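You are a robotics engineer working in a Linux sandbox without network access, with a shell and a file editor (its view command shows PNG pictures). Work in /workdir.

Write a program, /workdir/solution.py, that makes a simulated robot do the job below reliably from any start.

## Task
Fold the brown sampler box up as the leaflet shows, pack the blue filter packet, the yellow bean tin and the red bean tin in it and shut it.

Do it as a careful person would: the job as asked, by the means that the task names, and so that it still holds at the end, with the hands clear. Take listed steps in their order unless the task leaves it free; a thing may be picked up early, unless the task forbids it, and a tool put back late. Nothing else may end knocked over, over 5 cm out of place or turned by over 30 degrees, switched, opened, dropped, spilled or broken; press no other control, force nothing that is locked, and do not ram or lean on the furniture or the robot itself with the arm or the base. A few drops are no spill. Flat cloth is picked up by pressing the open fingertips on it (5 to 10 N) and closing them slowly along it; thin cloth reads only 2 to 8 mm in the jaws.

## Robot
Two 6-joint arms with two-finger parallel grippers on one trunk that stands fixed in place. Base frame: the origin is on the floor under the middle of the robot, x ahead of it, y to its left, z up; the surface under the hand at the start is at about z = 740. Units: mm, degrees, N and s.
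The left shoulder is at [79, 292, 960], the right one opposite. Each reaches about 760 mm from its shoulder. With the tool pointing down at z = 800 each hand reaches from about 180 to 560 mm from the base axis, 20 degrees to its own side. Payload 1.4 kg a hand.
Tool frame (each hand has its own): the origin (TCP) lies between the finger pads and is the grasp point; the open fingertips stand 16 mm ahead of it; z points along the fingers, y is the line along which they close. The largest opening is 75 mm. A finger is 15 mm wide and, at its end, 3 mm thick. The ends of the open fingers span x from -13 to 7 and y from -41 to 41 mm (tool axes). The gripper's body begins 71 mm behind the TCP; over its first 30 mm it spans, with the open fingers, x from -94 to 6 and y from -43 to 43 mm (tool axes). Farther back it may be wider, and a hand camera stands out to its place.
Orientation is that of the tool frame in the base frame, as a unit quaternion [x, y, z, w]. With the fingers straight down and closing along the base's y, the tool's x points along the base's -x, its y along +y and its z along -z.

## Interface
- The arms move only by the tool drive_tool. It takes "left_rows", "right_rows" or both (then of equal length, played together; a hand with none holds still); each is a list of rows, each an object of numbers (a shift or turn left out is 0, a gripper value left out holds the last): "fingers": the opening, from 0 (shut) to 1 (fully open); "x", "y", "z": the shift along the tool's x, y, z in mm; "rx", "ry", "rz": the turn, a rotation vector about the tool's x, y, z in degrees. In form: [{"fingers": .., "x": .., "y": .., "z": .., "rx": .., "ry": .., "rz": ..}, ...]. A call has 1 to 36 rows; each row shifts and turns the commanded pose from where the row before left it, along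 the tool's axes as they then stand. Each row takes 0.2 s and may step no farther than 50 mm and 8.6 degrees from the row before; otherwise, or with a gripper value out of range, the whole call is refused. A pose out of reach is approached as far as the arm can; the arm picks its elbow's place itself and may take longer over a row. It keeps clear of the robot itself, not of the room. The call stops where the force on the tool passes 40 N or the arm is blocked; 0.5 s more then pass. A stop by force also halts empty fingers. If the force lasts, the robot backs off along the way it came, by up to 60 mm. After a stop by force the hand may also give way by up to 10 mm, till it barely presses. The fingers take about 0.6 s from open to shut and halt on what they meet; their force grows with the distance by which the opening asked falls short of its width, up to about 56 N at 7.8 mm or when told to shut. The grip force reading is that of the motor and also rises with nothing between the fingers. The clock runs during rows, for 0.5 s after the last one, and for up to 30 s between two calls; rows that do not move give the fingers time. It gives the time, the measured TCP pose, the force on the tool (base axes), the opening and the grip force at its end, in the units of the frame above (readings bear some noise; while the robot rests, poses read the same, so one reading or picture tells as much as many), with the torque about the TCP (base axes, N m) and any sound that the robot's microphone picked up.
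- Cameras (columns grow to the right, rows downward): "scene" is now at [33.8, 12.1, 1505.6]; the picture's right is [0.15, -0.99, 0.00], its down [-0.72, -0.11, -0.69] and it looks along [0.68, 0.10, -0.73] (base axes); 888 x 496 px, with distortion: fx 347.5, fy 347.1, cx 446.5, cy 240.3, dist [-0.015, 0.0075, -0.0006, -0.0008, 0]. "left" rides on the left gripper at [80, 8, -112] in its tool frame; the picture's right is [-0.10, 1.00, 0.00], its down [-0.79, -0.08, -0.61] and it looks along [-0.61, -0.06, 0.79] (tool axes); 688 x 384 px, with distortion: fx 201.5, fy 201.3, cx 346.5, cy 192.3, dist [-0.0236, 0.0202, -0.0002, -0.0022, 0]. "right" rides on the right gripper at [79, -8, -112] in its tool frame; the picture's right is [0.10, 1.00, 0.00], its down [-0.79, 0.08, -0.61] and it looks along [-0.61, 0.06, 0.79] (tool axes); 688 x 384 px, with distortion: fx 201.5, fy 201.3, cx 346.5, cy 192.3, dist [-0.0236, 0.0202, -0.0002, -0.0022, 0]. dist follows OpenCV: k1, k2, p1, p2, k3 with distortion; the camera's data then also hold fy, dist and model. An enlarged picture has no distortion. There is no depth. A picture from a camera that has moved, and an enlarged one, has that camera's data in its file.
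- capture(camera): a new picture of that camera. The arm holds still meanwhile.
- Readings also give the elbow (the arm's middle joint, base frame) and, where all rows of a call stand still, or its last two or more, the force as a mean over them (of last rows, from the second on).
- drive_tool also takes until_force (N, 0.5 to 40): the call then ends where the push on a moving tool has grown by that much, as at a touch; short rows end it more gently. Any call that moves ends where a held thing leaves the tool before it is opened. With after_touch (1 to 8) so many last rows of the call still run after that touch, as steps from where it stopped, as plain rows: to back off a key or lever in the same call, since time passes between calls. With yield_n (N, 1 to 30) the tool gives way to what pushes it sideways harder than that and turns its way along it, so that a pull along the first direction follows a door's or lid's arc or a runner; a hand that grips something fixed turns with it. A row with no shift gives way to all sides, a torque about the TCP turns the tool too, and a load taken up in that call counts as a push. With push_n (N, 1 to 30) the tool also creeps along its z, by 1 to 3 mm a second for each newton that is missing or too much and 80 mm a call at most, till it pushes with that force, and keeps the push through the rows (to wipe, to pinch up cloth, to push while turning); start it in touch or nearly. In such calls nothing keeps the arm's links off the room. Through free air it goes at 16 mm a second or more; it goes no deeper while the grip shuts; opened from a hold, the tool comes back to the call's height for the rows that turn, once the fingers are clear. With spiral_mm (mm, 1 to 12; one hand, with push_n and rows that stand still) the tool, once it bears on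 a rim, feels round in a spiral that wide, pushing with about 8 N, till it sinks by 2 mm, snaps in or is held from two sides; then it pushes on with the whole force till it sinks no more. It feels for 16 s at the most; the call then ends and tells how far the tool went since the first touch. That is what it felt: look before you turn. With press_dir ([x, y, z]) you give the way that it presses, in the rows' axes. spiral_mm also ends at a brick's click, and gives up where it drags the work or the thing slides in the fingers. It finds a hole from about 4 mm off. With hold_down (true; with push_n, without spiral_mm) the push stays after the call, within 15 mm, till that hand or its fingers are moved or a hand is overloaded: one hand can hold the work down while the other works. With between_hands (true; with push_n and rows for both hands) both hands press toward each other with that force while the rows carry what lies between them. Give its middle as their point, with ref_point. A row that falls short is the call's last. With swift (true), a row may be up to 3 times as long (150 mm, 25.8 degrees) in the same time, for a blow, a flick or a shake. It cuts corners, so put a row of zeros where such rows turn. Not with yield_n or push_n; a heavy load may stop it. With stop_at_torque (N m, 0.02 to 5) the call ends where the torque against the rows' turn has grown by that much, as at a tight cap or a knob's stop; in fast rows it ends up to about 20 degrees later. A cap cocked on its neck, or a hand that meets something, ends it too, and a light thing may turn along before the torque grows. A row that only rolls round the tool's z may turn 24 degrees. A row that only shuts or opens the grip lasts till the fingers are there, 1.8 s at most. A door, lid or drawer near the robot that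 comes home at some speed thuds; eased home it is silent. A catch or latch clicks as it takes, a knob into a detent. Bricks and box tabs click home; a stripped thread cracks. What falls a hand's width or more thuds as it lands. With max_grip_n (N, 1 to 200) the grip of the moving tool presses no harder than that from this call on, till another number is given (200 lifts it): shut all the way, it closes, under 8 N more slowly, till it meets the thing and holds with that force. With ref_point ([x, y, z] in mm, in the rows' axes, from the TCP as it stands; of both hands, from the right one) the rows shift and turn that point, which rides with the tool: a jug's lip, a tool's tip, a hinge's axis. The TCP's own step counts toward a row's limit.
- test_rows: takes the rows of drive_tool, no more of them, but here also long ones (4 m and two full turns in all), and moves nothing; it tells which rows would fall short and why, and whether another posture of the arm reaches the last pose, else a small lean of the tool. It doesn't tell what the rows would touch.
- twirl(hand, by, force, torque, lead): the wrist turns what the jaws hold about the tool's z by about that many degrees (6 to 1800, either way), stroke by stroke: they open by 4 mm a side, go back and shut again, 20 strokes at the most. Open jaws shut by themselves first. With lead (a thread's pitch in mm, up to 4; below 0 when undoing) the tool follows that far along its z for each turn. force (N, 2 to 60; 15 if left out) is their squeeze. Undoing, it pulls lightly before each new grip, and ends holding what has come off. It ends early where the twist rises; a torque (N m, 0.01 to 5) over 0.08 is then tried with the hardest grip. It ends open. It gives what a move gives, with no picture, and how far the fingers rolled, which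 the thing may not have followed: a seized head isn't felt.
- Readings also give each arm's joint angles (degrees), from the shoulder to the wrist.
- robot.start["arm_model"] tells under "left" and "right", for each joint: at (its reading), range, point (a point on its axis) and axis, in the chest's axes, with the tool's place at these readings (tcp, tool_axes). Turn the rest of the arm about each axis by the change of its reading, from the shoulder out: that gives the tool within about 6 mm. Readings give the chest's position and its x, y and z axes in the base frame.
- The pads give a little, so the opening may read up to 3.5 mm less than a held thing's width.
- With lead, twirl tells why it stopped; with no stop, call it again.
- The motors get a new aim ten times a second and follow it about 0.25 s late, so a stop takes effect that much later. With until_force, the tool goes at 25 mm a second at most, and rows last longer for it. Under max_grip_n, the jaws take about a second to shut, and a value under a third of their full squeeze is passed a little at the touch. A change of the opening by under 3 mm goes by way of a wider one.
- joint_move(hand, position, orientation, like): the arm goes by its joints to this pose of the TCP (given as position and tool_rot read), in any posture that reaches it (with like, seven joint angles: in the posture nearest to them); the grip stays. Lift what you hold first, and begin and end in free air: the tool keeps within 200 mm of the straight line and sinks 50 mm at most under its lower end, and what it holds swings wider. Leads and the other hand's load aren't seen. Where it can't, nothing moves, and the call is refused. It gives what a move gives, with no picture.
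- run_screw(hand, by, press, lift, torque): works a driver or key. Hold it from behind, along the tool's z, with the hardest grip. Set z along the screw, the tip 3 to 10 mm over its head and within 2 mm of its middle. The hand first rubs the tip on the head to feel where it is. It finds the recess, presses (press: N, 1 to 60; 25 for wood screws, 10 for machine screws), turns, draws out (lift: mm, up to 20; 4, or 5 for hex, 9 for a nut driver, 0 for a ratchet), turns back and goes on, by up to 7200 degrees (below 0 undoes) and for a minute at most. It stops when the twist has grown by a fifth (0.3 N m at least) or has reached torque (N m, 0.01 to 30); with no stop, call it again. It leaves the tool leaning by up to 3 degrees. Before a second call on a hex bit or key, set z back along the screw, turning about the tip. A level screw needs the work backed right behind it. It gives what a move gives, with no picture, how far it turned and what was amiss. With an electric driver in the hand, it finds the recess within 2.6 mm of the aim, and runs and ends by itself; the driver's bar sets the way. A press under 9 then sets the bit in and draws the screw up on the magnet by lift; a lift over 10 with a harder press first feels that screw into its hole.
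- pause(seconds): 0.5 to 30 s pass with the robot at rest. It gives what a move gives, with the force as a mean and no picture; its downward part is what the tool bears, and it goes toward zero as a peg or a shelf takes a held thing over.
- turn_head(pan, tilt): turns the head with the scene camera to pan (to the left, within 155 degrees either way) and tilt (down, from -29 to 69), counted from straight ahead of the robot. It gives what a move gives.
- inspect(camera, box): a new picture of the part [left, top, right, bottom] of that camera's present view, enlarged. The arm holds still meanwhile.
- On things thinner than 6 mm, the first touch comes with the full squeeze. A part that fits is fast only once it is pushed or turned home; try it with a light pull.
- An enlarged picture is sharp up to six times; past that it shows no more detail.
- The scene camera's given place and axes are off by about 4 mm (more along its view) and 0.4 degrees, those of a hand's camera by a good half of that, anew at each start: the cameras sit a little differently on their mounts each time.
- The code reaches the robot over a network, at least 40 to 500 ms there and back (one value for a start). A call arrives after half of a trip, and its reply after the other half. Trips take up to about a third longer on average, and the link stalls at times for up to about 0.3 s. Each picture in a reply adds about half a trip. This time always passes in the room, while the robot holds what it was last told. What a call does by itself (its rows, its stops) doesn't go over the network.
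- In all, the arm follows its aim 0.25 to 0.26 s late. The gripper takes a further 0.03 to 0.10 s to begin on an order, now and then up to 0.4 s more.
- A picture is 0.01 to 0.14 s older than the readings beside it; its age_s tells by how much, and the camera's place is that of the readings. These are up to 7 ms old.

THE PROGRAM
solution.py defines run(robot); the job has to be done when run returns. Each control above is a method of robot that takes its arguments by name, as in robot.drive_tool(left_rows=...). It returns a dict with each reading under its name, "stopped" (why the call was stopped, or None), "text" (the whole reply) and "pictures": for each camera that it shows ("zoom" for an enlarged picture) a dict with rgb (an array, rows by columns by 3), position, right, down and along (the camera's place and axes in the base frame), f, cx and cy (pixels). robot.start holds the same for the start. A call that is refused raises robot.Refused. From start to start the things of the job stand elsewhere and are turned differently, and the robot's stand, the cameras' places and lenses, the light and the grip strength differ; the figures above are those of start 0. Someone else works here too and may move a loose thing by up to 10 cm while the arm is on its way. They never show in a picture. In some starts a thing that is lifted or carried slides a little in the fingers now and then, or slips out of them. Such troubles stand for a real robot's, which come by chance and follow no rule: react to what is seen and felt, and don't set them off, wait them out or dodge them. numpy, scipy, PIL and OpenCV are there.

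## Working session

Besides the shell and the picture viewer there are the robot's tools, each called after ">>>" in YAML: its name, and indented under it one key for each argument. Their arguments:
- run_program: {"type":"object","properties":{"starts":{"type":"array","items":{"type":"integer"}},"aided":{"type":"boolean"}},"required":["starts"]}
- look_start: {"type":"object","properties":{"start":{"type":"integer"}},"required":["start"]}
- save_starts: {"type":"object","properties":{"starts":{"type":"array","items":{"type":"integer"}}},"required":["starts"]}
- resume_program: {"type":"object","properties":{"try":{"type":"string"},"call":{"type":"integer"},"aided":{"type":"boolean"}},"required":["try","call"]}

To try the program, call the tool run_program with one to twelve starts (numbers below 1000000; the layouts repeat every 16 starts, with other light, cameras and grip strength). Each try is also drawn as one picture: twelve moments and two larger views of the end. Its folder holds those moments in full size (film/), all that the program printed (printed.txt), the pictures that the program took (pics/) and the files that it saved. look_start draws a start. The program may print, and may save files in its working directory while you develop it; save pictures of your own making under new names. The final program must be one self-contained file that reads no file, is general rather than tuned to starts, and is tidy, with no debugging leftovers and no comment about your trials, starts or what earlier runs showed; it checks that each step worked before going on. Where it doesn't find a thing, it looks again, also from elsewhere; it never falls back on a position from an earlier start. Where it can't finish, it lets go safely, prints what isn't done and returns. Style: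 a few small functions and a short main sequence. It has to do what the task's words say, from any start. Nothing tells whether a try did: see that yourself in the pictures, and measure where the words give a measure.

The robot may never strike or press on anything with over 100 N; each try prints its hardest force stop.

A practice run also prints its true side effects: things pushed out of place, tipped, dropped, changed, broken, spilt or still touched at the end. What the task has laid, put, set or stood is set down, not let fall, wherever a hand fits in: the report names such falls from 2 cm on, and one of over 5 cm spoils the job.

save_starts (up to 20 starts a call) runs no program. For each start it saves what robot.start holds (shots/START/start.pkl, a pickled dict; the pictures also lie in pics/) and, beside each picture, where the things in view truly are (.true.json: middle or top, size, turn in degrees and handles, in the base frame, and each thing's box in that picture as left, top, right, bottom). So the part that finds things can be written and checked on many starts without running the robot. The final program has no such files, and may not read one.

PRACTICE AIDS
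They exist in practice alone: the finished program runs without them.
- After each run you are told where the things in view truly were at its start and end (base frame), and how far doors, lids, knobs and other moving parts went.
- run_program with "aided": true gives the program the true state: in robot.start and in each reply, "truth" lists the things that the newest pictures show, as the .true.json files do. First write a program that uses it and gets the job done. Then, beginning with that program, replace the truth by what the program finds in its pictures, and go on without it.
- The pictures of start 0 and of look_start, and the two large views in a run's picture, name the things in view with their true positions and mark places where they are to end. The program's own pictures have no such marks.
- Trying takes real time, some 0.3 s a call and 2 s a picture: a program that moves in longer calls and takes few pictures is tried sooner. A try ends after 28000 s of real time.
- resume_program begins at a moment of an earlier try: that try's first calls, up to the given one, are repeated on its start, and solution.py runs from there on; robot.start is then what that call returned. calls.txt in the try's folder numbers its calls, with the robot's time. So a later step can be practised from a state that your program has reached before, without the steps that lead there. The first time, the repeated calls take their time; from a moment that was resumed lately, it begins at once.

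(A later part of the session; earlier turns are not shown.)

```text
start 0: the program ran to its end; ended at 876 s after 476 calls; force stops 1, the hardest at 40 N; side effects: none; picture: runs/067_start0/film.png
truly, at the start (base frame, mm): brown sampler box middle [498.0, -94.0, 741.0], turned 160.0 degrees; blue filter packet middle [612.0, 196.0, 749.0], turned -138.0 degrees; brown sampler box inside top [497.0, -96.0, 743.0], turned 160.0 degrees; yellow bean tin middle [403.0, 151.0, 750.0], turned 87.0 degrees; red bean tin middle [701.0, 77.0, 750.0], turned -99.0 degrees; brown sampler box right back ear middle [352.0, -167.0, 741.0], turned to 0.0 degrees (shut 90.0, open 0.0); brown sampler box right side middle [391.0, -56.0, 741.0], turned to 0.0 degrees (shut 90.0, open 0.0); brown sampler box right front ear middle [431.0, 55.0, 741.0], turned to -0.0 degrees (shut 90.0, open 0.0); brown sampler box back wall middle [458.0, -205.0, 741.0], turned to -0.0 degrees (shut 90.0, open 0.0); brown sampler box right lid wing middle [322.0, -281.0, 741.0], turned to 0.0 degrees (shut 90.0, open 0.0); brown sampler box inner wall middle [558.0, 73.0, 741.0], turned to -0.0 degrees (shut 90.0, open 0.0); brown sampler box wall top middle [548.0, 46.0, 741.0], turned to -0.0 degrees (shut 90.0, open 0.0); brown sampler box front wall middle [538.0, 17.0, 741.0], turned to -0.0 degrees (shut 90.0, open 0.0); brown sampler box lid middle [420.0, -312.0, 741.0], turned to 0.0 degrees (shut 90.0, open 0.0); brown sampler box left back ear middle [565.0, -243.0, 741.0], turned to 0.0 degrees (shut 90.0, open 0.0); brown sampler box left side middle [605.0, -132.0, 741.0], turned to 0.0 degrees (shut 90.0, open 0.0)
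truly, at the end (base frame, mm): brown sampler box middle [406.0, -97.0, 741.0], turned 178.0 degrees; blue filter packet middle [444.0, 277.0, 749.0], turned -139.0 degrees; brown sampler box inside top [406.0, -99.0, 743.0], turned 178.0 degrees; yellow bean tin middle [350.0, 277.0, 750.0], turned 88.0 degrees; red bean tin middle [525.0, 280.0, 750.0], turned -110.0 degrees; brown sampler box lid flap middle [392.0, -436.0, 742.0], turned to 0.1 degrees (shut 90.0, open 0.0); brown sampler box right lid wing middle [294.0, -327.0, 742.0], turned to 0.1 degrees (shut 90.0, open 0.0); brown sampler box lid middle [397.0, -328.0, 741.0], turned to -0.0 degrees (shut 90.0, open 0.0); brown sampler box left lid wing middle [499.0, -336.0, 742.0], turned to 0.5 degrees (shut 90.0, open 0.0); brown sampler box right back ear middle [345.0, -186.0, 768.0], turned to 84.3 degrees (shut 90.0, open 0.0); brown sampler box back wall middle [401.0, -215.0, 741.0], turned to 0.0 degrees (shut 90.0, open 0.0); brown sampler box left back ear middle [460.0, -186.0, 768.0], turned to 92.5 degrees (shut 90.0, open 0.0)
truly, parts that move: brown sampler box right back ear turns from 90 (shut) to 0 (open) degrees: 0 at the start, -66.5 to 141.9 on the way, 84.3 at the end; brown sampler box right side turns from 90 (shut) to 0 (open) degrees: 0 at the start, 0 to 157.2 on the way, 90 at the end; brown sampler box right front ear turns from 90 (shut) to 0 (open) degrees: -0 at the start, -66.5 to 146.5 on the way, 89.6 at the end; brown sampler box back wall turns from 90 (shut) to 0 (open) degrees: -0 at the start, -1.6 to 0.8 on the way, 0 at the end; brown sampler box right lid wing turns from 90 (shut) to 0 (open) degrees: 0 at the start, 0 to 0.1 on the way, 0.1 at the end; brown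 sampler box inner wall turns from 90 (shut) to 0 (open) degrees: -0 at the start, -0.8 to 109.5 on the way, 98 at the end; brown sampler box wall top turns from 90 (shut) to 0 (open) degrees: -0 at the start, -0.1 to 98.4 on the way, 81.1 at the end; brown sampler box front wall turns from 90 (shut) to 0 (open) degrees: -0 at the start, -0.3 to 90.5 on the way, 89.5 at the end
Not done: TEST END, and all that comes after it

start 1: the program ran to its end; ended at 618 s after 437 calls; force stops 3, the hardest at 44 N; side effects: none; picture: runs/067_start1/film.png
truly, at the start (base frame, mm): brown sampler box middle [494.0, -131.0, 741.0], turned 155.0 degrees; blue filter packet middle [517.0, 203.0, 749.0], turned -158.0 degrees; brown sampler box inside top [494.0, -133.0, 743.0], turned 155.0 degrees; yellow bean tin middle [377.0, 123.0, 750.0], turned -130.0 degrees; red bean tin middle [712.0, 174.0, 750.0], turned -141.0 degrees; brown sampler box right side middle [392.0, -84.0, 741.0], turned to 0.0 degrees (shut 90.0, open 0.0); brown sampler box right back ear middle [343.0, -191.0, 741.0], turned to 0.0 degrees (shut 90.0, open 0.0); brown sampler box right front ear middle [441.0, 23.0, 741.0], turned to -0.0 degrees (shut 90.0, open 0.0); brown sampler box back wall middle [445.0, -239.0, 741.0], turned to -0.0 degrees (shut 90.0, open 0.0); brown sampler box right lid wing middle [303.0, -301.0, 741.0], turned to 0.0 degrees (shut 90.0, open 0.0); brown sampler box front wall middle [544.0, -24.0, 741.0], turned to -0.0 degrees (shut 90.0, open 0.0); brown sampler box wall top middle [557.0, 3.0, 741.0], turned to -0.0 degrees (shut 90.0, open 0.0); brown sampler box lid middle [398.0, -341.0, 741.0], turned to 0.0 degrees (shut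 90.0, open 0.0); brown sampler box inner wall middle [569.0, 30.0, 741.0], turned to -0.0 degrees (shut 90.0, open 0.0); brown sampler box left side middle [597.0, -179.0, 741.0], turned to -0.0 degrees (shut 90.0, open 0.0); brown sampler box left back ear middle [548.0, -285.0, 741.0], turned to 0.0 degrees (shut 90.0, open 0.0)
truly, at the end (base frame, mm): brown sampler box middle [408.0, -97.0, 741.0], turned -179.0 degrees; blue filter packet middle [442.0, 274.0, 749.0], turned -158.0 degrees; brown sampler box inside top [408.0, -99.0, 743.0], turned -179.0 degrees; yellow bean tin middle [351.0, 281.0, 750.0], turned -130.0 degrees; red bean tin middle [530.0, 277.0, 750.0], turned -156.0 degrees; brown sampler box right lid wing middle [310.0, -334.0, 742.0], turned to 0.1 degrees (shut 90.0, open 0.0); brown sampler box lid flap middle [416.0, -437.0, 742.0], turned to 0.0 degrees (shut 90.0, open 0.0); brown sampler box lid middle [413.0, -328.0, 742.0], turned to -0.3 degrees (shut 90.0, open 0.0); brown sampler box right back ear middle [305.0, -210.0, 768.0], turned to -39.3 degrees (shut 90.0, open 0.0); brown sampler box left lid wing middle [516.0, -329.0, 742.0], turned to 0.5 degrees (shut 90.0, open 0.0); brown sampler box back wall middle [410.0, -215.0, 742.0], turned to 0.2 degrees (shut 90.0, open 0.0); brown sampler box left back ear middle [514.0, -206.0, 768.0], turned to -36.5 degrees (shut 90.0, open 0.0)
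truly, parts that move: brown sampler box right side turns from 90 (shut) to 0 (open) degrees: 0 at the start, 0 to 158.5 on the way, 90.4 at the end; brown sampler box right back ear turns from 90 (shut) to 0 (open) degrees: 0 at the start, -70.8 to 0.1 on the way, -39.3 at the end; brown sampler box right front ear turns from 90 (shut) to 0 (open) degrees: -0 at the start, -70.8 to 147.6 on the way, 87.7 at the end; brown sampler box back wall turns from 90 (shut) to 0 (open) degrees: -0 at the start, -0.4 to 0.6 on the way, 0.2 at the end; brown sampler box right lid wing turns from 90 (shut) to 0 (open) degrees: 0 at the start, 0 to 0.1 on the way, 0.1 at the end; brown sampler box front wall turns from 90 (shut) to 0 (open) degrees: -0 at the start, -0.4 to 91 on the way, 52.4 at the end; brown sampler box wall top turns from 90 (shut) to 0 (open) degrees: -0 at the start, -0 to 59.5 on the way, 32 at the end; brown sampler box lid turns from 90 (shut) to 0 (open) degrees: 0 at the start, -0.5 to 0.1 on the way, -0.3 at the end
Not done: locking the front wall, and all that comes after it

start 2: the program ran to its end; ended at 920 s after 517 calls; force stops 3, the hardest at 44 N; side effects: none; picture: runs/067_start2/film.png
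truly, at the start (base frame, mm): brown sampler box middle [390.0, -216.0, 741.0], turned -175.0 degrees; blue filter packet middle [563.0, 48.0, 749.0], turned -23.0 degrees; brown sampler box inside top [390.0, -217.0, 743.0], turned -175.0 degrees; yellow bean tin middle [298.0, 60.0, 750.0], turned 102.0 degrees; red bean tin middle [442.0, 153.0, 750.0], turned -61.0 degrees; brown sampler box right side middle [277.0, -225.0, 741.0], turned to 0.0 degrees (shut 90.0, open 0.0); brown sampler box right front ear middle [268.0, -108.0, 741.0], turned to -0.0 degrees (shut 90.0, open 0.0); brown sampler box inner wall middle [376.0, -39.0, 741.0], turned to -0.0 degrees (shut 90.0, open 0.0); brown sampler box front wall middle [380.0, -98.0, 741.0], turned to -0.0 degrees (shut 90.0, open 0.0); brown sampler box wall top middle [378.0, -68.0, 741.0], turned to -0.0 degrees (shut 90.0, open 0.0); brown sampler box right back ear middle [287.0, -342.0, 741.0], turned to 0.0 degrees (shut 90.0, open 0.0); brown sampler box back wall middle [400.0, -334.0, 741.0], turned to -0.0 degrees (shut 90.0, open 0.0); brown sampler box left side middle [503.0, -207.0, 741.0], turned to 0.0 degrees (shut 90.0, open 0.0); brown sampler box left front ear middle [493.0, -89.0, 741.0], turned to -0.0 degrees (shut 90.0, open 0.0); brown sampler box left back ear middle [512.0, -324.0, 741.0], turned to 0.0 degrees (shut 90.0, open 0.0); brown sampler box right lid wing middle [307.0, -458.0, 741.0], turned to 0.0 degrees (shut 90.0, open 0.0)
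truly, at the end (base frame, mm): brown sampler box middle [371.0, -88.0, 741.0], turned -178.0 degrees; blue filter packet middle [493.0, 284.0, 749.0], turned -22.0 degrees; brown sampler box inside top [371.0, -89.0, 743.0], turned -178.0 degrees; yellow bean tin middle [314.0, 286.0, 750.0], turned 103.0 degrees; red bean tin middle [403.0, 284.0, 750.0], turned -61.0 degrees; brown sampler box lid flap middle [381.0, -427.0, 741.0], turned to 0.0 degrees (shut 90.0, open 0.0); brown sampler box right lid wing middle [275.0, -325.0, 742.0], turned to 0.2 degrees (shut 90.0, open 0.0); brown sampler box lid middle [378.0, -319.0, 742.0], turned to -0.2 degrees (shut 90.0, open 0.0); brown sampler box right back ear middle [269.0, -201.0, 769.0], turned to -40.0 degrees (shut 90.0, open 0.0); brown sampler box left lid wing middle [480.0, -319.0, 742.0], turned to 0.5 degrees (shut 90.0, open 0.0); brown sampler box back wall middle [374.0, -206.0, 742.0], turned to 0.2 degrees (shut 90.0, open 0.0); brown sampler box left back ear middle [468.0, -201.0, 768.0], turned to -13.6 degrees (shut 90.0, open 0.0)
truly, parts that move: brown sampler box right side turns from 90 (shut) to 0 (open) degrees: 0 at the start, 0 to 158.9 on the way, 91.7 at the end; brown sampler box right front ear turns from 90 (shut) to 0 (open) degrees: -0 at the start, -71.9 to 147 on the way, 88.5 at the end; brown sampler box inner wall turns from 90 (shut) to 0 (open) degrees: -0 at the start, -0.5 to 126.1 on the way, 71.3 at the end; brown sampler box front wall turns from 90 (shut) to 0 (open) degrees: -0 at the start, -1 to 91.2 on the way, 52.2 at the end; brown sampler box wall top turns from 90 (shut) to 0 (open) degrees: -0 at the start, -0.1 to 60.3 on the way, 33.9 at the end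; brown sampler box right back ear turns from 90 (shut) to 0 (open) degrees: 0 at the start, -71.9 to 0.1 on the way, -40 at the end; brown sampler box back wall turns from 90 (shut) to 0 (open) degrees: -0 at the start, -0.1 to 0.8 on the way, 0.2 at the end; brown sampler box left side turns from 90 (shut) to 0 (open) degrees: 0 at the start, 0 to 147.3 on the way, 88.1 at the end
Not done: locking the front wall, and all that comes after it

start 3: the program ran to its end; ended at 609 s after 366 calls; force stops 0; side effects: none; picture: runs/067_start3/film.png
truly, at the start (base frame, mm): brown sampler box middle [377.0, -251.0, 741.0], turned 153.0 degrees; blue filter packet middle [502.0, 27.0, 749.0], turned 120.0 degrees; brown sampler box inside top [376.0, -253.0, 743.0], turned 153.0 degrees; yellow bean tin middle [403.0, 25.0, 750.0], turned 164.0 degrees; red bean tin middle [424.0, 192.0, 750.0], turned -166.0 degrees; brown sampler box front wall middle [430.0, -145.0, 741.0], turned to -0.0 degrees (shut 90.0, open 0.0); brown sampler box right side middle [276.0, -201.0, 741.0], turned to 0.0 degrees (shut 90.0, open 0.0); brown sampler box wall top middle [443.0, -119.0, 741.0], turned to -0.0 degrees (shut 90.0, open 0.0); brown sampler box right front ear middle [328.0, -96.0, 741.0], turned to -0.0 degrees (shut 90.0, open 0.0); brown sampler box left side middle [478.0, -302.0, 741.0], turned to -0.0 degrees (shut 90.0, open 0.0); brown sampler box inner wall middle [456.0, -92.0, 741.0], turned to -0.0 degrees (shut 90.0, open 0.0); brown sampler box left front ear middle [531.0, -197.0, 741.0], turned to -0.0 degrees (shut 90.0, open 0.0); brown sampler box back wall middle [324.0, -357.0, 741.0], turned to -0.0 degrees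 (shut 90.0, open 0.0); brown sampler box right back ear middle [223.0, -306.0, 741.0], turned to 0.0 degrees (shut 90.0, open 0.0); brown sampler box left back ear middle [425.0, -407.0, 741.0], turned to 0.0 degrees (shut 90.0, open 0.0); leaflet middle [674.0, -310.0, 873.0], turned -94.0 degrees
truly, at the end (base frame, mm): brown sampler box middle [372.0, -89.0, 742.0], turned 178.0 degrees; blue filter packet middle [496.0, 276.0, 749.0], turned 120.0 degrees; brown sampler box inside top [372.0, -90.0, 743.0], turned 178.0 degrees; yellow bean tin middle [404.0, 277.0, 750.0], turned 166.0 degrees; red bean tin middle [315.0, 274.0, 750.0], turned -166.0 degrees; brown sampler box lid flap middle [359.0, -428.0, 742.0], turned to 0.0 degrees (shut 90.0, open 0.0); brown sampler box right lid wing middle [261.0, -319.0, 742.0], turned to 0.2 degrees (shut 90.0, open 0.0); brown sampler box lid middle [363.0, -320.0, 741.0], turned to 0.0 degrees (shut 90.0, open 0.0); brown sampler box left lid wing middle [466.0, -327.0, 742.0], turned to 0.6 degrees (shut 90.0, open 0.0); brown sampler box right back ear middle [311.0, -179.0, 769.0], turned to 81.1 degrees (shut 90.0, open 0.0); brown sampler box back wall middle [368.0, -207.0, 742.0], turned to -0.0 degrees (shut 90.0, open 0.0); brown sampler box left back ear middle [426.0, -177.0, 767.0], turned to 93.7 degrees (shut 90.0, open 0.0)
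truly, parts that move: brown sampler box front wall turns from 90 (shut) to 0 (open) degrees: -0 at the start, -0.3 to 90.5 on the way, 89.6 at the end; brown sampler box right side turns from 90 (shut) to 0 (open) degrees: 0 at the start, 0 to 159.7 on the way, 88.9 at the end; brown sampler box wall top turns from 90 (shut) to 0 (open) degrees: -0 at the start, -0 to 80.7 on the way, 79.8 at the end; brown sampler box right front ear turns from 90 (shut) to 0 (open) degrees: -0 at the start, -74.5 to 147.8 on the way, 89.6 at the end; brown sampler box left side turns from 90 (shut) to 0 (open) degrees: -0 at the start, -0 to 157.2 on the way, 91.2 at the end; brown sampler box inner wall turns from 90 (shut) to 0 (open) degrees: -0 at the start, -0 to 109.9 on the way, 99.3 at the end; brown sampler box left front ear turns from 90 (shut) to 0 (open) degrees: -0 at the start, -66.5 to 150.4 on the way, 89.6 at the end; brown sampler box back wall turns from 90 (shut) to 0 (open) degrees: -0 at the start, -0.4 to 0.7 on the way, -0 at the end
Not done: TEST END, and all that comes after it

start 10: the program ran to its end; ended at 841 s after 504 calls; force stops 2, the hardest at 48 N; side effects: none; picture: runs/067_start10/film.png
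truly, at the start (base frame, mm): brown sampler box middle [314.0, -264.0, 741.0], turned 156.0 degrees; blue filter packet middle [545.0, 106.0, 749.0], turned -144.0 degrees; brown sampler box inside top [313.0, -265.0, 743.0], turned 156.0 degrees; yellow bean tin middle [235.0, 114.0, 750.0], turned 67.0 degrees; red bean tin middle [478.0, -42.0, 750.0], turned 164.0 degrees; brown sampler box front wall middle [362.0, -156.0, 741.0], turned to -0.0 degrees (shut 90.0, open 0.0); brown sampler box right side middle [210.0, -217.0, 741.0], turned to 0.0 degrees (shut 90.0, open 0.0); brown sampler box inner wall middle [386.0, -101.0, 741.0], turned to -0.0 degrees (shut 90.0, open 0.0); brown sampler box wall top middle [374.0, -128.0, 741.0], turned to -0.0 degrees (shut 90.0, open 0.0); brown sampler box left side middle [417.0, -310.0, 741.0], turned to -0.0 degrees (shut 90.0, open 0.0); brown sampler box right front ear middle [259.0, -110.0, 741.0], turned to -0.0 degrees (shut 90.0, open 0.0); brown sampler box back wall middle [265.0, -371.0, 741.0], turned to -0.0 degrees (shut 90.0, open 0.0); brown sampler box left front ear middle [465.0, -203.0, 741.0], turned to -0.0 degrees (shut 90.0, open 0.0); brown sampler box right back ear middle [162.0, -325.0, 741.0], turned to 0.0 degrees (shut 90.0, open 0.0); brown sampler box left back ear middle [369.0, -417.0, 741.0], turned to 0.0 degrees (shut 90.0, open 0.0); brown sampler box lid middle [219.0, -475.0, 741.0], turned to 0.0 degrees (shut 90.0, open 0.0)
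truly, at the end (base frame, mm): brown sampler box middle [356.0, -108.0, 742.0], turned 179.0 degrees; blue filter packet middle [407.0, 259.0, 749.0], turned -144.0 degrees; brown sampler box inside top [356.0, -109.0, 743.0], turned 179.0 degrees; yellow bean tin middle [318.0, 261.0, 750.0], turned 68.0 degrees; red bean tin middle [498.0, 262.0, 750.0], turned 165.0 degrees; brown sampler box lid flap middle [349.0, -447.0, 742.0], turned to 0.0 degrees (shut 90.0, open 0.0); brown sampler box right lid wing middle [248.0, -340.0, 742.0], turned to 0.1 degrees (shut 90.0, open 0.0); brown sampler box lid middle [351.0, -339.0, 741.0], turned to 0.0 degrees (shut 90.0, open 0.0); brown sampler box left lid wing middle [454.0, -345.0, 742.0], turned to 0.4 degrees (shut 90.0, open 0.0); brown sampler box right back ear middle [296.0, -197.0, 769.0], turned to 86.4 degrees (shut 90.0, open 0.0); brown sampler box back wall middle [353.0, -226.0, 742.0], turned to -0.1 degrees (shut 90.0, open 0.0); leaflet middle [597.0, -519.0, 873.0], turned -102.0 degrees; brown sampler box left back ear middle [412.0, -195.0, 769.0], turned to 93.4 degrees (shut 90.0, open 0.0); brown sampler box right side middle [269.0, -106.0, 768.0], turned to 89.0 degrees (shut 90.0, open 0.0)
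truly, parts that move: brown sampler box front wall turns from 90 (shut) to 0 (open) degrees: -0 at the start, -0.3 to 91.4 on the way, 89.5 at the end; brown sampler box right side turns from 90 (shut) to 0 (open) degrees: 0 at the start, 0 to 146.7 on the way, 89 at the end; brown sampler box inner wall turns from 90 (shut) to 0 (open) degrees: -0 at the start, -0.5 to 106.5 on the way, 96.5 at the end; brown sampler box wall top turns from 90 (shut) to 0 (open) degrees: -0 at the start, -0.1 to 96.9 on the way, 82.6 at the end; brown sampler box left side turns from 90 (shut) to 0 (open) degrees: -0 at the start, -0 to 146.7 on the way, 89 at the end; brown sampler box right front ear turns from 90 (shut) to 0 (open) degrees: -0 at the start, -27.9 to 147.5 on the way, 89.6 at the end; brown sampler box back wall turns from 90 (shut) to 0 (open) degrees: -0 at the start, -0.4 to 0.7 on the way, -0.1 at the end; brown sampler box left front ear turns from 90 (shut) to 0 (open) degrees: -0 at the start, -27.9 to 148.5 on the way, 89.6 at the end
Not done: TEST END, and all that comes after it

start 4: the program ran to its end; ended at 788 s after 554 calls; force stops 1, the hardest at 44 N; side effects: none; picture: runs/067_start4/film.png
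truly, at the start (base frame, mm): brown sampler box middle [453.0, -129.0, 741.0], turned -171.0 degrees; blue filter packet middle [604.0, 277.0, 749.0], turned 0.0 degrees; brown sampler box inside top [453.0, -131.0, 743.0], turned -171.0 degrees; yellow bean tin middle [498.0, 206.0, 750.0], turned 37.0 degrees; red bean tin middle [607.0, 127.0, 750.0], turned -106.0 degrees; brown sampler box right front ear middle [322.0, -31.0, 741.0], turned to -0.0 degrees (shut 90.0, open 0.0); brown sampler box right side middle [341.0, -147.0, 741.0], turned to 0.0 degrees (shut 90.0, open 0.0); brown sampler box front wall middle [434.0, -12.0, 741.0], turned to -0.0 degrees (shut 90.0, open 0.0); brown sampler box inner wall middle [424.0, 46.0, 741.0], turned to -0.0 degrees (shut 90.0, open 0.0); brown sampler box wall top middle [429.0, 17.0, 741.0], turned to -0.0 degrees (shut 90.0, open 0.0); brown sampler box right back ear middle [360.0, -263.0, 741.0], turned to 0.0 degrees (shut 90.0, open 0.0); brown sampler box back wall middle [472.0, -246.0, 741.0], turned to -0.0 degrees (shut 90.0, open 0.0); brown sampler box left front ear middle [545.0, 5.0, 741.0], turned to -0.0 degrees (shut 90.0, open 0.0); brown sampler box left side middle [564.0, -111.0, 741.0], turned to 0.0 degrees (shut 90.0, open 0.0); brown sampler box left back ear middle [583.0, -227.0, 741.0], turned to 0.0 degrees (shut 90.0, open 0.0); brown sampler box right lid wing middle [389.0, -377.0, 741.0], turned to 0.0 degrees (shut 90.0, open 0.0)
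truly, at the end (base frame, mm): brown sampler box middle [406.0, -102.0, 741.0], turned -179.0 degrees; blue filter packet middle [441.0, 276.0, 749.0], turned 0.0 degrees; brown sampler box inside top [406.0, -104.0, 743.0], turned -179.0 degrees; yellow bean tin middle [349.0, 278.0, 750.0], turned 37.0 degrees; red bean tin middle [531.0, 278.0, 750.0], turned -106.0 degrees; brown sampler box right lid wing middle [308.0, -339.0, 742.0], turned to 0.1 degrees (shut 90.0, open 0.0); brown sampler box lid flap middle [412.0, -441.0, 742.0], turned to 0.0 degrees (shut 90.0, open 0.0); brown sampler box lid middle [410.0, -333.0, 742.0], turned to -0.0 degrees (shut 90.0, open 0.0); brown sampler box right back ear middle [304.0, -215.0, 768.0], turned to -37.7 degrees (shut 90.0, open 0.0); brown sampler box left lid wing middle [513.0, -335.0, 742.0], turned to 0.6 degrees (shut 90.0, open 0.0); brown sampler box back wall middle [408.0, -220.0, 742.0], turned to 0.0 degrees (shut 90.0, open 0.0); brown sampler box left back ear middle [503.0, -216.0, 768.0], turned to -16.4 degrees (shut 90.0, open 0.0); brown sampler box right side middle [319.0, -104.0, 768.0], turned to 89.9 degrees (shut 90.0, open 0.0)
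truly, parts that move: brown sampler box right front ear turns from 90 (shut) to 0 (open) degrees: -0 at the start, -68.6 to 139.9 on the way, 87.2 at the end; brown sampler box right side turns from 90 (shut) to 0 (open) degrees: 0 at the start, 0 to 157.8 on the way, 89.9 at the end; brown sampler box front wall turns from 90 (shut) to 0 (open) degrees: -0 at the start, -0.3 to 91.4 on the way, 51.8 at the end; brown sampler box inner wall turns from 90 (shut) to 0 (open) degrees: -0 at the start, -0.1 to 122.8 on the way, 72.9 at the end; brown sampler box wall top turns from 90 (shut) to 0 (open) degrees: -0 at the start, -0 to 65.1 on the way, 39 at the end; brown sampler box right back ear turns from 90 (shut) to 0 (open) degrees: 0 at the start, -68.6 to 0 on the way, -37.7 at the end; brown sampler box back wall turns from 90 (shut) to 0 (open) degrees: -0 at the start, -1.2 to 0.6 on the way, 0 at the end; brown sampler box left front ear turns from 90 (shut) to 0 (open) degrees: -0 at the start, -35.3 to 148.9 on the way, 87.9 at the end
Not done: locking the front wall, and all that comes after it

start 5: the program ran to its end; ended at 952 s after 516 calls; force stops 0; side effects: none; picture: runs/067_start5/film.png
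truly, at the start (base frame, mm): brown sampler box middle [375.0, -151.0, 741.0], turned 173.0 degrees; blue filter packet middle [500.0, 128.0, 749.0], turned -45.0 degrees; brown sampler box inside top [374.0, -153.0, 743.0], turned 173.0 degrees; yellow bean tin middle [361.0, 109.0, 750.0], turned 153.0 degrees; red bean tin middle [603.0, 160.0, 750.0], turned -102.0 degrees; brown sampler box right side middle [262.0, -137.0, 741.0], turned to -0.0 degrees (shut 90.0, open 0.0); brown sampler box right back ear middle [247.0, -253.0, 741.0], turned to 0.0 degrees (shut 90.0, open 0.0); brown sampler box inner wall middle [398.0, 25.0, 741.0], turned to -0.0 degrees (shut 90.0, open 0.0); brown sampler box back wall middle [359.0, -269.0, 741.0], turned to -0.0 degrees (shut 90.0, open 0.0); brown sampler box right front ear middle [278.0, -20.0, 741.0], turned to -0.0 degrees (shut 90.0, open 0.0); brown sampler box front wall middle [390.0, -34.0, 741.0], turned to -0.0 degrees (shut 90.0, open 0.0); brown sampler box wall top middle [394.0, -4.0, 741.0], turned to -0.0 degrees (shut 90.0, open 0.0); brown sampler box left side middle [487.0, -166.0, 741.0], turned to -0.0 degrees (shut 90.0, open 0.0); brown sampler box left back ear middle [471.0, -283.0, 741.0], turned to 0.0 degrees (shut 90.0, open 0.0); brown sampler box left front ear middle [502.0, -50.0, 741.0], turned to -0.0 degrees (shut 90.0, open 0.0); brown sampler box right lid wing middle [242.0, -371.0, 741.0], turned to 0.0 degrees (shut 90.0, open 0.0)
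truly, at the end (base frame, mm): brown sampler box middle [383.0, -78.0, 742.0], turned 179.0 degrees; blue filter packet middle [417.0, 276.0, 749.0], turned -45.0 degrees; brown sampler box inside top [383.0, -80.0, 743.0], turned 179.0 degrees; yellow bean tin middle [327.0, 279.0, 750.0], turned 153.0 degrees; red bean tin middle [506.0, 278.0, 750.0], turned -102.0 degrees; brown sampler box lid flap middle [376.0, -418.0, 742.0], turned to 0.0 degrees (shut 90.0, open 0.0); brown sampler box right lid wing middle [276.0, -311.0, 742.0], turned to 0.2 degrees (shut 90.0, open 0.0); brown sampler box lid middle [378.0, -309.0, 741.0], turned to 0.2 degrees (shut 90.0, open 0.0); brown sampler box left lid wing middle [481.0, -315.0, 742.0], turned to 0.5 degrees (shut 90.0, open 0.0); brown sampler box right back ear middle [323.0, -170.0, 769.0], turned to 80.6 degrees (shut 90.0, open 0.0); brown sampler box back wall middle [381.0, -196.0, 742.0], turned to -0.2 degrees (shut 90.0, open 0.0); brown sampler box left back ear middle [438.0, -166.0, 767.0], turned to 92.1 degrees (shut 90.0, open 0.0)
truly, parts that move: brown sampler box right side turns from 90 (shut) to 0 (open) degrees: -0 at the start, -0 to 158.2 on the way, 88.8 at the end; brown sampler box right back ear turns from 90 (shut) to 0 (open) degrees: 0 at the start, -69.8 to 140.3 on the way, 80.6 at the end; brown sampler box inner wall turns from 90 (shut) to 0 (open) degrees: -0 at the start, -0.2 to 127.9 on the way, 100.3 at the end; brown sampler box back wall turns from 90 (shut) to 0 (open) degrees: -0 at the start, -0.6 to 0.7 on the way, -0.2 at the end; brown sampler box right front ear turns from 90 (shut) to 0 (open) degrees: -0 at the start, -69.8 to 149.1 on the way, 89.6 at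 the end; brown sampler box front wall turns from 90 (shut) to 0 (open) degrees: -0 at the start, -0.3 to 90.7 on the way, 89.6 at the end; brown sampler box wall top turns from 90 (shut) to 0 (open) degrees: -0 at the start, -0.1 to 97.4 on the way, 78.8 at the end; brown sampler box left side turns from 90 (shut) to 0 (open) degrees: -0 at the start, -0 to 157.7 on the way, 91.4 at the end
Not done: TEST END, and all that comes after it

start 8: the program ran to its end; ended at 797 s after 512 calls; force stops 2, the hardest at 43 N; side effects: none; picture: runs/067_start8/film.png
truly, at the start (base frame, mm): brown sampler box middle [452.0, -92.0, 741.0], turned 142.0 degrees; blue filter packet middle [680.0, 117.0, 749.0], turned 70.0 degrees; brown sampler box inside top [451.0, -94.0, 743.0], turned 142.0 degrees; yellow bean tin middle [563.0, 219.0, 750.0], turned -133.0 degrees; red bean tin middle [432.0, 173.0, 750.0], turned 125.0 degrees; brown sampler box right back ear middle [291.0, -117.0, 741.0], turned to 0.0 degrees (shut 90.0, open 0.0); brown sampler box right side middle [362.0, -23.0, 741.0], turned to 0.0 degrees (shut 90.0, open 0.0); brown sampler box back wall middle [380.0, -186.0, 741.0], turned to -0.0 degrees (shut 90.0, open 0.0); brown sampler box right lid wing middle [227.0, -216.0, 741.0], turned to 0.0 degrees (shut 90.0, open 0.0); brown sampler box right front ear middle [434.0, 70.0, 741.0], turned to -0.0 degrees (shut 90.0, open 0.0); brown sampler box lid middle [311.0, -276.0, 741.0], turned to -0.0 degrees (shut 90.0, open 0.0); brown sampler box front wall middle [524.0, 1.0, 741.0], turned to -0.0 degrees (shut 90.0, open 0.0); brown sampler box left back ear middle [470.0, -255.0, 741.0], turned to 0.0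 degrees (shut 90.0, open 0.0); brown sampler box left side middle [542.0, -162.0, 741.0], turned to -0.0 degrees (shut 90.0, open 0.0); brown sampler box wall top middle [542.0, 25.0, 741.0], turned to -0.0 degrees (shut 90.0, open 0.0); brown sampler box left lid wing middle [390.0, -341.0, 741.0], turned to 0.0 degrees (shut 90.0, open 0.0)
truly, at the end (base frame, mm): brown sampler box middle [403.0, -89.0, 742.0], turned 178.0 degrees; blue filter packet middle [516.0, 276.0, 749.0], turned 70.0 degrees; brown sampler box inside top [403.0, -91.0, 743.0], turned 178.0 degrees; yellow bean tin middle [432.0, 277.0, 750.0], turned -133.0 degrees; red bean tin middle [344.0, 276.0, 750.0], turned 126.0 degrees; brown sampler box lid flap middle [389.0, -428.0, 742.0], turned to 0.0 degrees (shut 90.0, open 0.0); brown sampler box right lid wing middle [291.0, -319.0, 742.0], turned to 0.1 degrees (shut 90.0, open 0.0); brown sampler box lid middle [394.0, -320.0, 741.0], turned to 0.0 degrees (shut 90.0, open 0.0); brown sampler box left lid wing middle [496.0, -328.0, 742.0], turned to 0.5 degrees (shut 90.0, open 0.0); brown sampler box right back ear middle [342.0, -177.0, 768.0], turned to 84.6 degrees (shut 90.0, open 0.0); brown sampler box back wall middle [398.0, -207.0, 742.0], turned to -0.0 degrees (shut 90.0, open 0.0); brown sampler box left back ear middle [457.0, -177.0, 768.0], turned to 94.4 degrees (shut 90.0, open 0.0)
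truly, parts that move: brown sampler box right back ear turns from 90 (shut) to 0 (open) degrees: 0 at the start, -70.7 to 145.6 on the way, 84.6 at the end; brown sampler box right side turns from 90 (shut) to 0 (open) degrees: 0 at the start, 0 to 158.5 on the way, 89.3 at the end; brown sampler box back wall turns from 90 (shut) to 0 (open) degrees: -0 at the start, -0.2 to 0.8 on the way, -0 at the end; brown sampler box right lid wing turns from 90 (shut) to 0 (open) degrees: 0 at the start, 0 to 0.1 on the way, 0.1 at the end; brown sampler box right front ear turns from 90 (shut) to 0 (open) degrees: -0 at the start, -70.8 to 145.1 on the way, 89.6 at the end; brown sampler box lid turns from 90 (shut) to 0 (open) degrees: -0 at the start, -0.3 to 0.1 on the way, 0 at the end; brown sampler box front wall turns from 90 (shut) to 0 (open) degrees: -0 at the start, -0.2 to 91.3 on the way, 89.5 at the end; brown sampler box left back ear turns from 90 (shut) to 0 (open) degrees: 0 at the start, -28.8 to 157.7 on the way, 94.4 at the end
Not done: TEST END, and all that comes after it

start 9: the program ran to its end; ended at 801 s after 530 calls; force stops 1, the hardest at 46 N; side effects: none; picture: runs/067_start9/film.png
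truly, at the start (base frame, mm): brown sampler box middle [370.0, -31.0, 741.0], turned 152.0 degrees; blue filter packet middle [227.0, 332.0, 749.0], turned -118.0 degrees; brown sampler box inside top [369.0, -33.0, 743.0], turned 152.0 degrees; yellow bean tin middle [529.0, 209.0, 750.0], turned -116.0 degrees; red bean tin middle [225.0, 161.0, 750.0], turned 45.0 degrees; brown sampler box right side middle [270.0, 23.0, 741.0], turned to 0.0 degrees (shut 90.0, open 0.0); brown sampler box right back ear middle [215.0, -81.0, 741.0], turned to 0.0 degrees (shut 90.0, open 0.0); brown sampler box right front ear middle [326.0, 126.0, 741.0], turned to -0.0 degrees (shut 90.0, open 0.0); brown sampler box back wall middle [314.0, -135.0, 741.0], turned to -0.0 degrees (shut 90.0, open 0.0); brown sampler box front wall middle [426.0, 73.0, 741.0], turned to -0.0 degrees (shut 90.0, open 0.0); brown sampler box wall top middle [440.0, 99.0, 741.0], turned to -0.0 degrees (shut 90.0, open 0.0); brown sampler box right lid wing middle [168.0, -189.0, 741.0], turned to 0.0 degrees (shut 90.0, open 0.0); brown sampler box left side middle [470.0, -85.0, 741.0], turned to 0.0 degrees (shut 90.0, open 0.0); brown sampler box inner wall middle [454.0, 125.0, 741.0], turned to -0.0 degrees (shut 90.0, open 0.0); brown sampler box lid middle [260.0, -235.0, 741.0], turned to 0.0 degrees (shut 90.0, open 0.0); brown sampler box left back ear middle [414.0, -188.0, 741.0], turned to 0.0 degrees (shut 90.0, open 0.0)
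truly, at the end (base frame, mm): brown sampler box middle [377.0, -127.0, 741.0], turned -179.0 degrees; blue filter packet middle [321.0, 271.0, 749.0], turned -133.0 degrees; brown sampler box inside top [377.0, -129.0, 743.0], turned -179.0 degrees; yellow bean tin middle [499.0, 274.0, 750.0], turned -119.0 degrees; red bean tin middle [411.0, 270.0, 750.0], turned 46.0 degrees; brown sampler box right lid wing middle [277.0, -363.0, 742.0], turned to 0.2 degrees (shut 90.0, open 0.0); brown sampler box lid flap middle [381.0, -467.0, 742.0], turned to 0.0 degrees (shut 90.0, open 0.0); brown sampler box lid middle [380.0, -358.0, 742.0], turned to -0.1 degrees (shut 90.0, open 0.0); brown sampler box right back ear middle [275.0, -239.0, 768.0], turned to -37.9 degrees (shut 90.0, open 0.0); brown sampler box left lid wing middle [482.0, -361.0, 742.0], turned to 0.6 degrees (shut 90.0, open 0.0); brown sampler box back wall middle [378.0, -245.0, 742.0], turned to 0.0 degrees (shut 90.0, open 0.0); brown sampler box left back ear middle [473.0, -242.0, 768.0], turned to -15.5 degrees (shut 90.0, open 0.0); brown sampler box right side middle [291.0, -128.0, 768.0], turned to 91.5 degrees (shut 90.0, open 0.0)
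truly, parts that move: brown sampler box right side turns from 90 (shut) to 0 (open) degrees: 0 at the start, 0 to 157.9 on the way, 91.5 at the end; brown sampler box right back ear turns from 90 (shut) to 0 (open) degrees: 0 at the start, -68.7 to 0 on the way, -37.9 at the end; brown sampler box right front ear turns from 90 (shut) to 0 (open) degrees: -0 at the start, -68.7 to 147.1 on the way, 88.5 at the end; brown sampler box back wall turns from 90 (shut) to 0 (open) degrees: -0 at the start, -0.5 to 0.8 on the way, 0 at the end; brown sampler box front wall turns from 90 (shut) to 0 (open) degrees: -0 at the start, -0.3 to 90.7 on the way, 52.3 at the end; brown sampler box wall top turns from 90 (shut) to 0 (open) degrees: -0 at the start, -0.1 to 65.4 on the way, 38.6 at the end; brown sampler box right lid wing turns from 90 (shut) to 0 (open) degrees: 0 at the start, 0 to 0.4 on the way, 0.2 at the end; brown sampler box left side turns from 90 (shut) to 0 (open) degrees: 0 at the start, 0 to 148.1 on the way, 88.5 at the end
Not done: locking the front wall, and all that comes after it
```

```bash
cd /workdir; for r in 167 151; do echo == $r; grep "CAL left" runs/067_start$r/log.txt; sed -n '/HOOK old ear 0/,/STEP folding the near front ear 0/p' runs/067_start$r/log.txt | grep -E "turn_ear|PEEK|HOOK|SEE|STEP" | cut -c1-130; done; for r in 154 0 1 2 3 10 4 5 8 9; do echo == $r $(sed -n '/STEP folding the far front ear 0/,/STEP folding the near front ear 0/p' runs/067_start$r/log.txt | grep -E "PEEK|SEE|TROUB" | sed -E "s/.*PEEK//; s/.*SEE.*true/ SEE/; s/\|.*moved/moved/; s/err.*//; s/'ffe': //; s/'fw': //"); done
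```

```text
== 167
31 CAL left [ -0.   -0.8  -0.5  -3.3   1.1   3.2 -16.1  -1.   -6.4   1.    0.3  -5.5  -0.1  -0.2  -0. ] 0.56
293 HOOK old ear 0
303    .turn_ear:11 l tip [115.9 129.4  25.8] e [-0.5  1.1  0.8] 0.4 F [-4  1  0] w 37.7 g 0.0
304     PEEK {'ffe': -36.7, 'fw': 93.3}
305    .turn_ear:18 l tip [59.5 33.5 31.6] e [ 6.8 -2.7 -0.4] 1.3 F [-3  3  2] w 16.8 g 0.1
306     PEEK {'ffe': 74.3, 'fw': 82.3}
308     PEEK {'ffe': 73.4, 'fw': 82.3}
309    .turn_ear:20 l tip [39.2 88.6 31.9] e [-2.4  2.8 -4.1] 1.0 F [-1  1 -1] w 16.8 g 0.1
310     PEEK {'ffe': 62.1, 'fw': 82.5}
311    .turn_ear:22 l tip [41.9 86.4 35.6] e [ 0.3  0.5 -0.4] 0.1 F [ 3 -4  0] w 0.0 g 38.6
312    .turn_ear:23 l tip [41.1 85.7 19.9] e [-0.5 -0.1  1.9] 0.2 F [0 0 1] w 0.0 g 38.9
313     PEEK {'ffe': 62.1, 'fw': 82.5}
314    .turn_ear:24 l tip [36.9 86.5 92.6] e [ 0.3  0.9 -2.4] 0.3 F [ 0  0 -1] w 20.0 g 0.1
317   SEE T=5 I=19 nw=93 nfe=-38 nbe=-38 fw=83 ffe=63 fbe=-37 | q 0.80 true fw 82 ffe 62 | [379.5 -95. ] 1 moved [-0.1  0.2  0. ] 
317 HOOK old ear 1
320    .turn_ear:11 l tip [ 41.8 110.1  27.3] e [-0.1 -0.6  2.3] 0.2 F [0 0 2] w 38.0 g 0.1
321     PEEK {'ffe': 62.1, 'fw': 82.5}
322    .turn_ear:18 l tip [66.5 40.8 35.7] e [ 7.7 -4.7  3.7] 2.3 F [ 1 -1  1] w 17.0 g 0.7
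323     PEEK {'ffe': 147.5, 'fw': 82.3}
325     PEEK {'ffe': 144.2, 'fw': 82.3}
326    .turn_ear:20 l tip [40.2 88.1 32.9] e [-1.4  2.2 -3.1] 0.8 F [ 1  0 -2] w 16.9 g 0.0
327     PEEK {'ffe': 85.1, 'fw': 90.1}
328    .turn_ear:22 l tip [39.3 89.  33.9] e [-2.2  3.2 -2.1] 0.9 F [-3  3  0] w 2.5 g 20.8
329    .turn_ear:23 l tip [39.7 88.3 35.2] e [-1.8  2.4 17.2] 0.5 F [ 0  0 19] w 2.5 g 20.2
330     PEEK {'ffe': 88.9, 'fw': 92.0}
331    .turn_ear:24 l tip [37.3 86.5 92.6] e [ 0.7  0.9 -2.4] 0.2 F [ 1 -1 -2] w 20.4 g 0.0
334   SEE T=5 I=19 nw=93 nfe=-38 nbe=-38 fw=93 ffe=86 fbe=-37 | q 0.80 true fw 92 ffe 82 | [379.3 -94.9] 1 moved [-0.1  0.  -0. ] 
334 STEP folding the near front ear 0 t 559 real 715 cpu 17
== 151
31 CAL left [  0.1  -0.7  -0.6  -3.2   1.    3.2 -15.2  -1.2  -5.2   0.4   0.2  -1.8   0.1  -0.2  -0. ] 0.62
288 HOOK old ear 0
297    .turn_ear:11 l tip [112.6 130.7  23.5] e [-4.1  2.6 -1.5] 0.8 F [-7  3 -1] w 37.6 g 0.1
298     PEEK {'ffe': -37.3, 'fw': 93.5}
299    .turn_ear:18 l tip [62.1 31.4 35.6] e [ 9.4 -4.8  3.6] 2.2 F [1 0 1] w 16.9 g 0.1
300     PEEK {'ffe': 76.0, 'fw': 82.3}
302     PEEK {'ffe': 74.5, 'fw': 82.3}
303    .turn_ear:20 l tip [41.2 86.4 35.1] e [-0.3  0.6 -0.9] 0.5 F [ 3 -4  0] w 16.9 g 0.1
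304     PEEK {'ffe': 73.6, 'fw': 82.3}
305    .turn_ear:22 l tip [42.  85.5 36.2] e [ 0.5 -0.4  0.2] 0.1 F [-2  0 -1] w 0.1 g 13.4
306    .turn_ear:23 l tip [41.7 86.  19. ] e [0.1 0.1 1. ] 0.2 F [-3  2  2] w 0.1 g 13.9
307     PEEK {'ffe': 73.6, 'fw': 82.3}
308    .turn_ear:24 l tip [37.1 86.1 93.1] e [ 0.5  0.5 -1.9] 0.4 F [ 0  0 -2] w 20.3 g 0.1
311   SEE T=4 I=16 nw=93 nfe=-39 nbe=-39 fw=83 ffe=66 fbe=-36 | q 0.79 true fw 82 ffe 64 | [376.3 -93. ] 0 moved [-0.1  0.2 -0. ] 
311 HOOK old ear 1
314    .turn_ear:11 l tip [ 39.9 108.   27.3] e [-1.  -0.6  2.3] 0.3 F [0 0 3] w 38.0 g 0.0
315     PEEK {'ffe': 64.3, 'fw': 82.5}
316    .turn_ear:18 l tip [65.6 40.8 33.5] e [ 6.8 -4.6  1.5] 1.9 F [ 3 -3  0] w 16.9 g 0.5
317     PEEK {'ffe': 145.2, 'fw': 82.2}
319     PEEK {'ffe': 144.7, 'fw': 82.2}
320    .turn_ear:20 l tip [41.  86.  34.8] e [-0.6  0.1 -1.2] 0.5 F [ 5 -4 -1] w 17.0 g 0.1
321     PEEK {'ffe': 85.3, 'fw': 89.8}
322    .turn_ear:22 l tip [40.8 88.2 36.5] e [-0.8  2.3  0.5] 0.8 F [-3  4  0] w 2.8 g 9.0
323    .turn_ear:23 l tip [40.1 87.5 31.3] e [-1.5  1.7 13.3] 0.3 F [ 0  0 14] w 2.9 g 9.4
324     PEEK {'ffe': 89.2, 'fw': 92.0}
325    .turn_ear:24 l tip [36.8 86.  93.8] e [ 0.3  0.5 -1.2] 0.4 F [-1  3 -1] w 19.7 g 0.1
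328   SEE T=4 I=16 nw=93 nfe=-39 nbe=-39 fw=93 ffe=87 fbe=-36 | q 0.78 true fw 92 ffe 83 | [376.5 -93. ] 0 moved [ 0.2 -0.1 -0.1] 
328 STEP folding the near front ear 0 t 578 real 738 cpu 17
== 154 {-23.5, 89.6} {147.4, 78.7} {148.1, 78.7} {90.5, 78.9} {88.3, 91.9} SEE fw 90 ffe 88 moved [ 0.1 0.3 -0. ]
== 0 {-11.2, 86.0} {148.7, 78.3} {148.7, 78.5} {88.8, 78.5} {88.3, 90.7} SEE fw 87 ffe 88 moved [ 0. 0. -0.]
== 1 {-38.1, 93.8} {146.7, 82.3} {146.6, 82.3} {89.0, 82.5} {88.5, 92.0} SEE fw 92 ffe 88 moved [ 0. 0. -0.]
== 2 {-14.0, 87.4} {148.3, 75.9} {148.2, 75.9} {89.2, 76.6} {88.4, 90.5} SEE fw 88 ffe 88 moved [ 0. 0.1 -0. ]
== 3 {-37.1, 93.4} {150.1, 82.2} {150.4, 82.1} {89.9, 82.1} {88.1, 92.0} SEE fw 92 ffe 88 moved [-0.1 0.1 -0. ]
== 10 {-13.0, 86.8} {148.1, 76.5} {148.5, 76.5} {88.7, 77.0} {88.0, 91.7} SEE fw 88 ffe 88 moved [ 0. -0.1 -0. ]
== 4 {-16.7, 87.9} {148.4, 76.7} {148.9, 77.0} {91.2, 78.7} {88.2, 92.0} SEE fw 89 ffe 88 moved [ 0. 0.1 -0. ]
== 5 {-38.3, 93.9} {150.9, 82.4} {151.4, 82.4} {90.5, 82.4} {87.7, 92.0} SEE fw 92 ffe 88 moved [-0.1 0.1 -0.1]
== 8 {-13.5, 87.4} {142.2, 81.0} {145.6, 78.0} {89.9, 77.8} {88.6, 90.6} SEE fw 88 ffe 87 moved [-0.1 0. -0. ]
== 9 {-15.8, 87.8} {144.9, 75.8} {145.2, 75.9} {87.2, 79.4} {88.0, 92.0} SEE fw 88 ffe 87 moved [-0.1 0.1 -0. ]
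```

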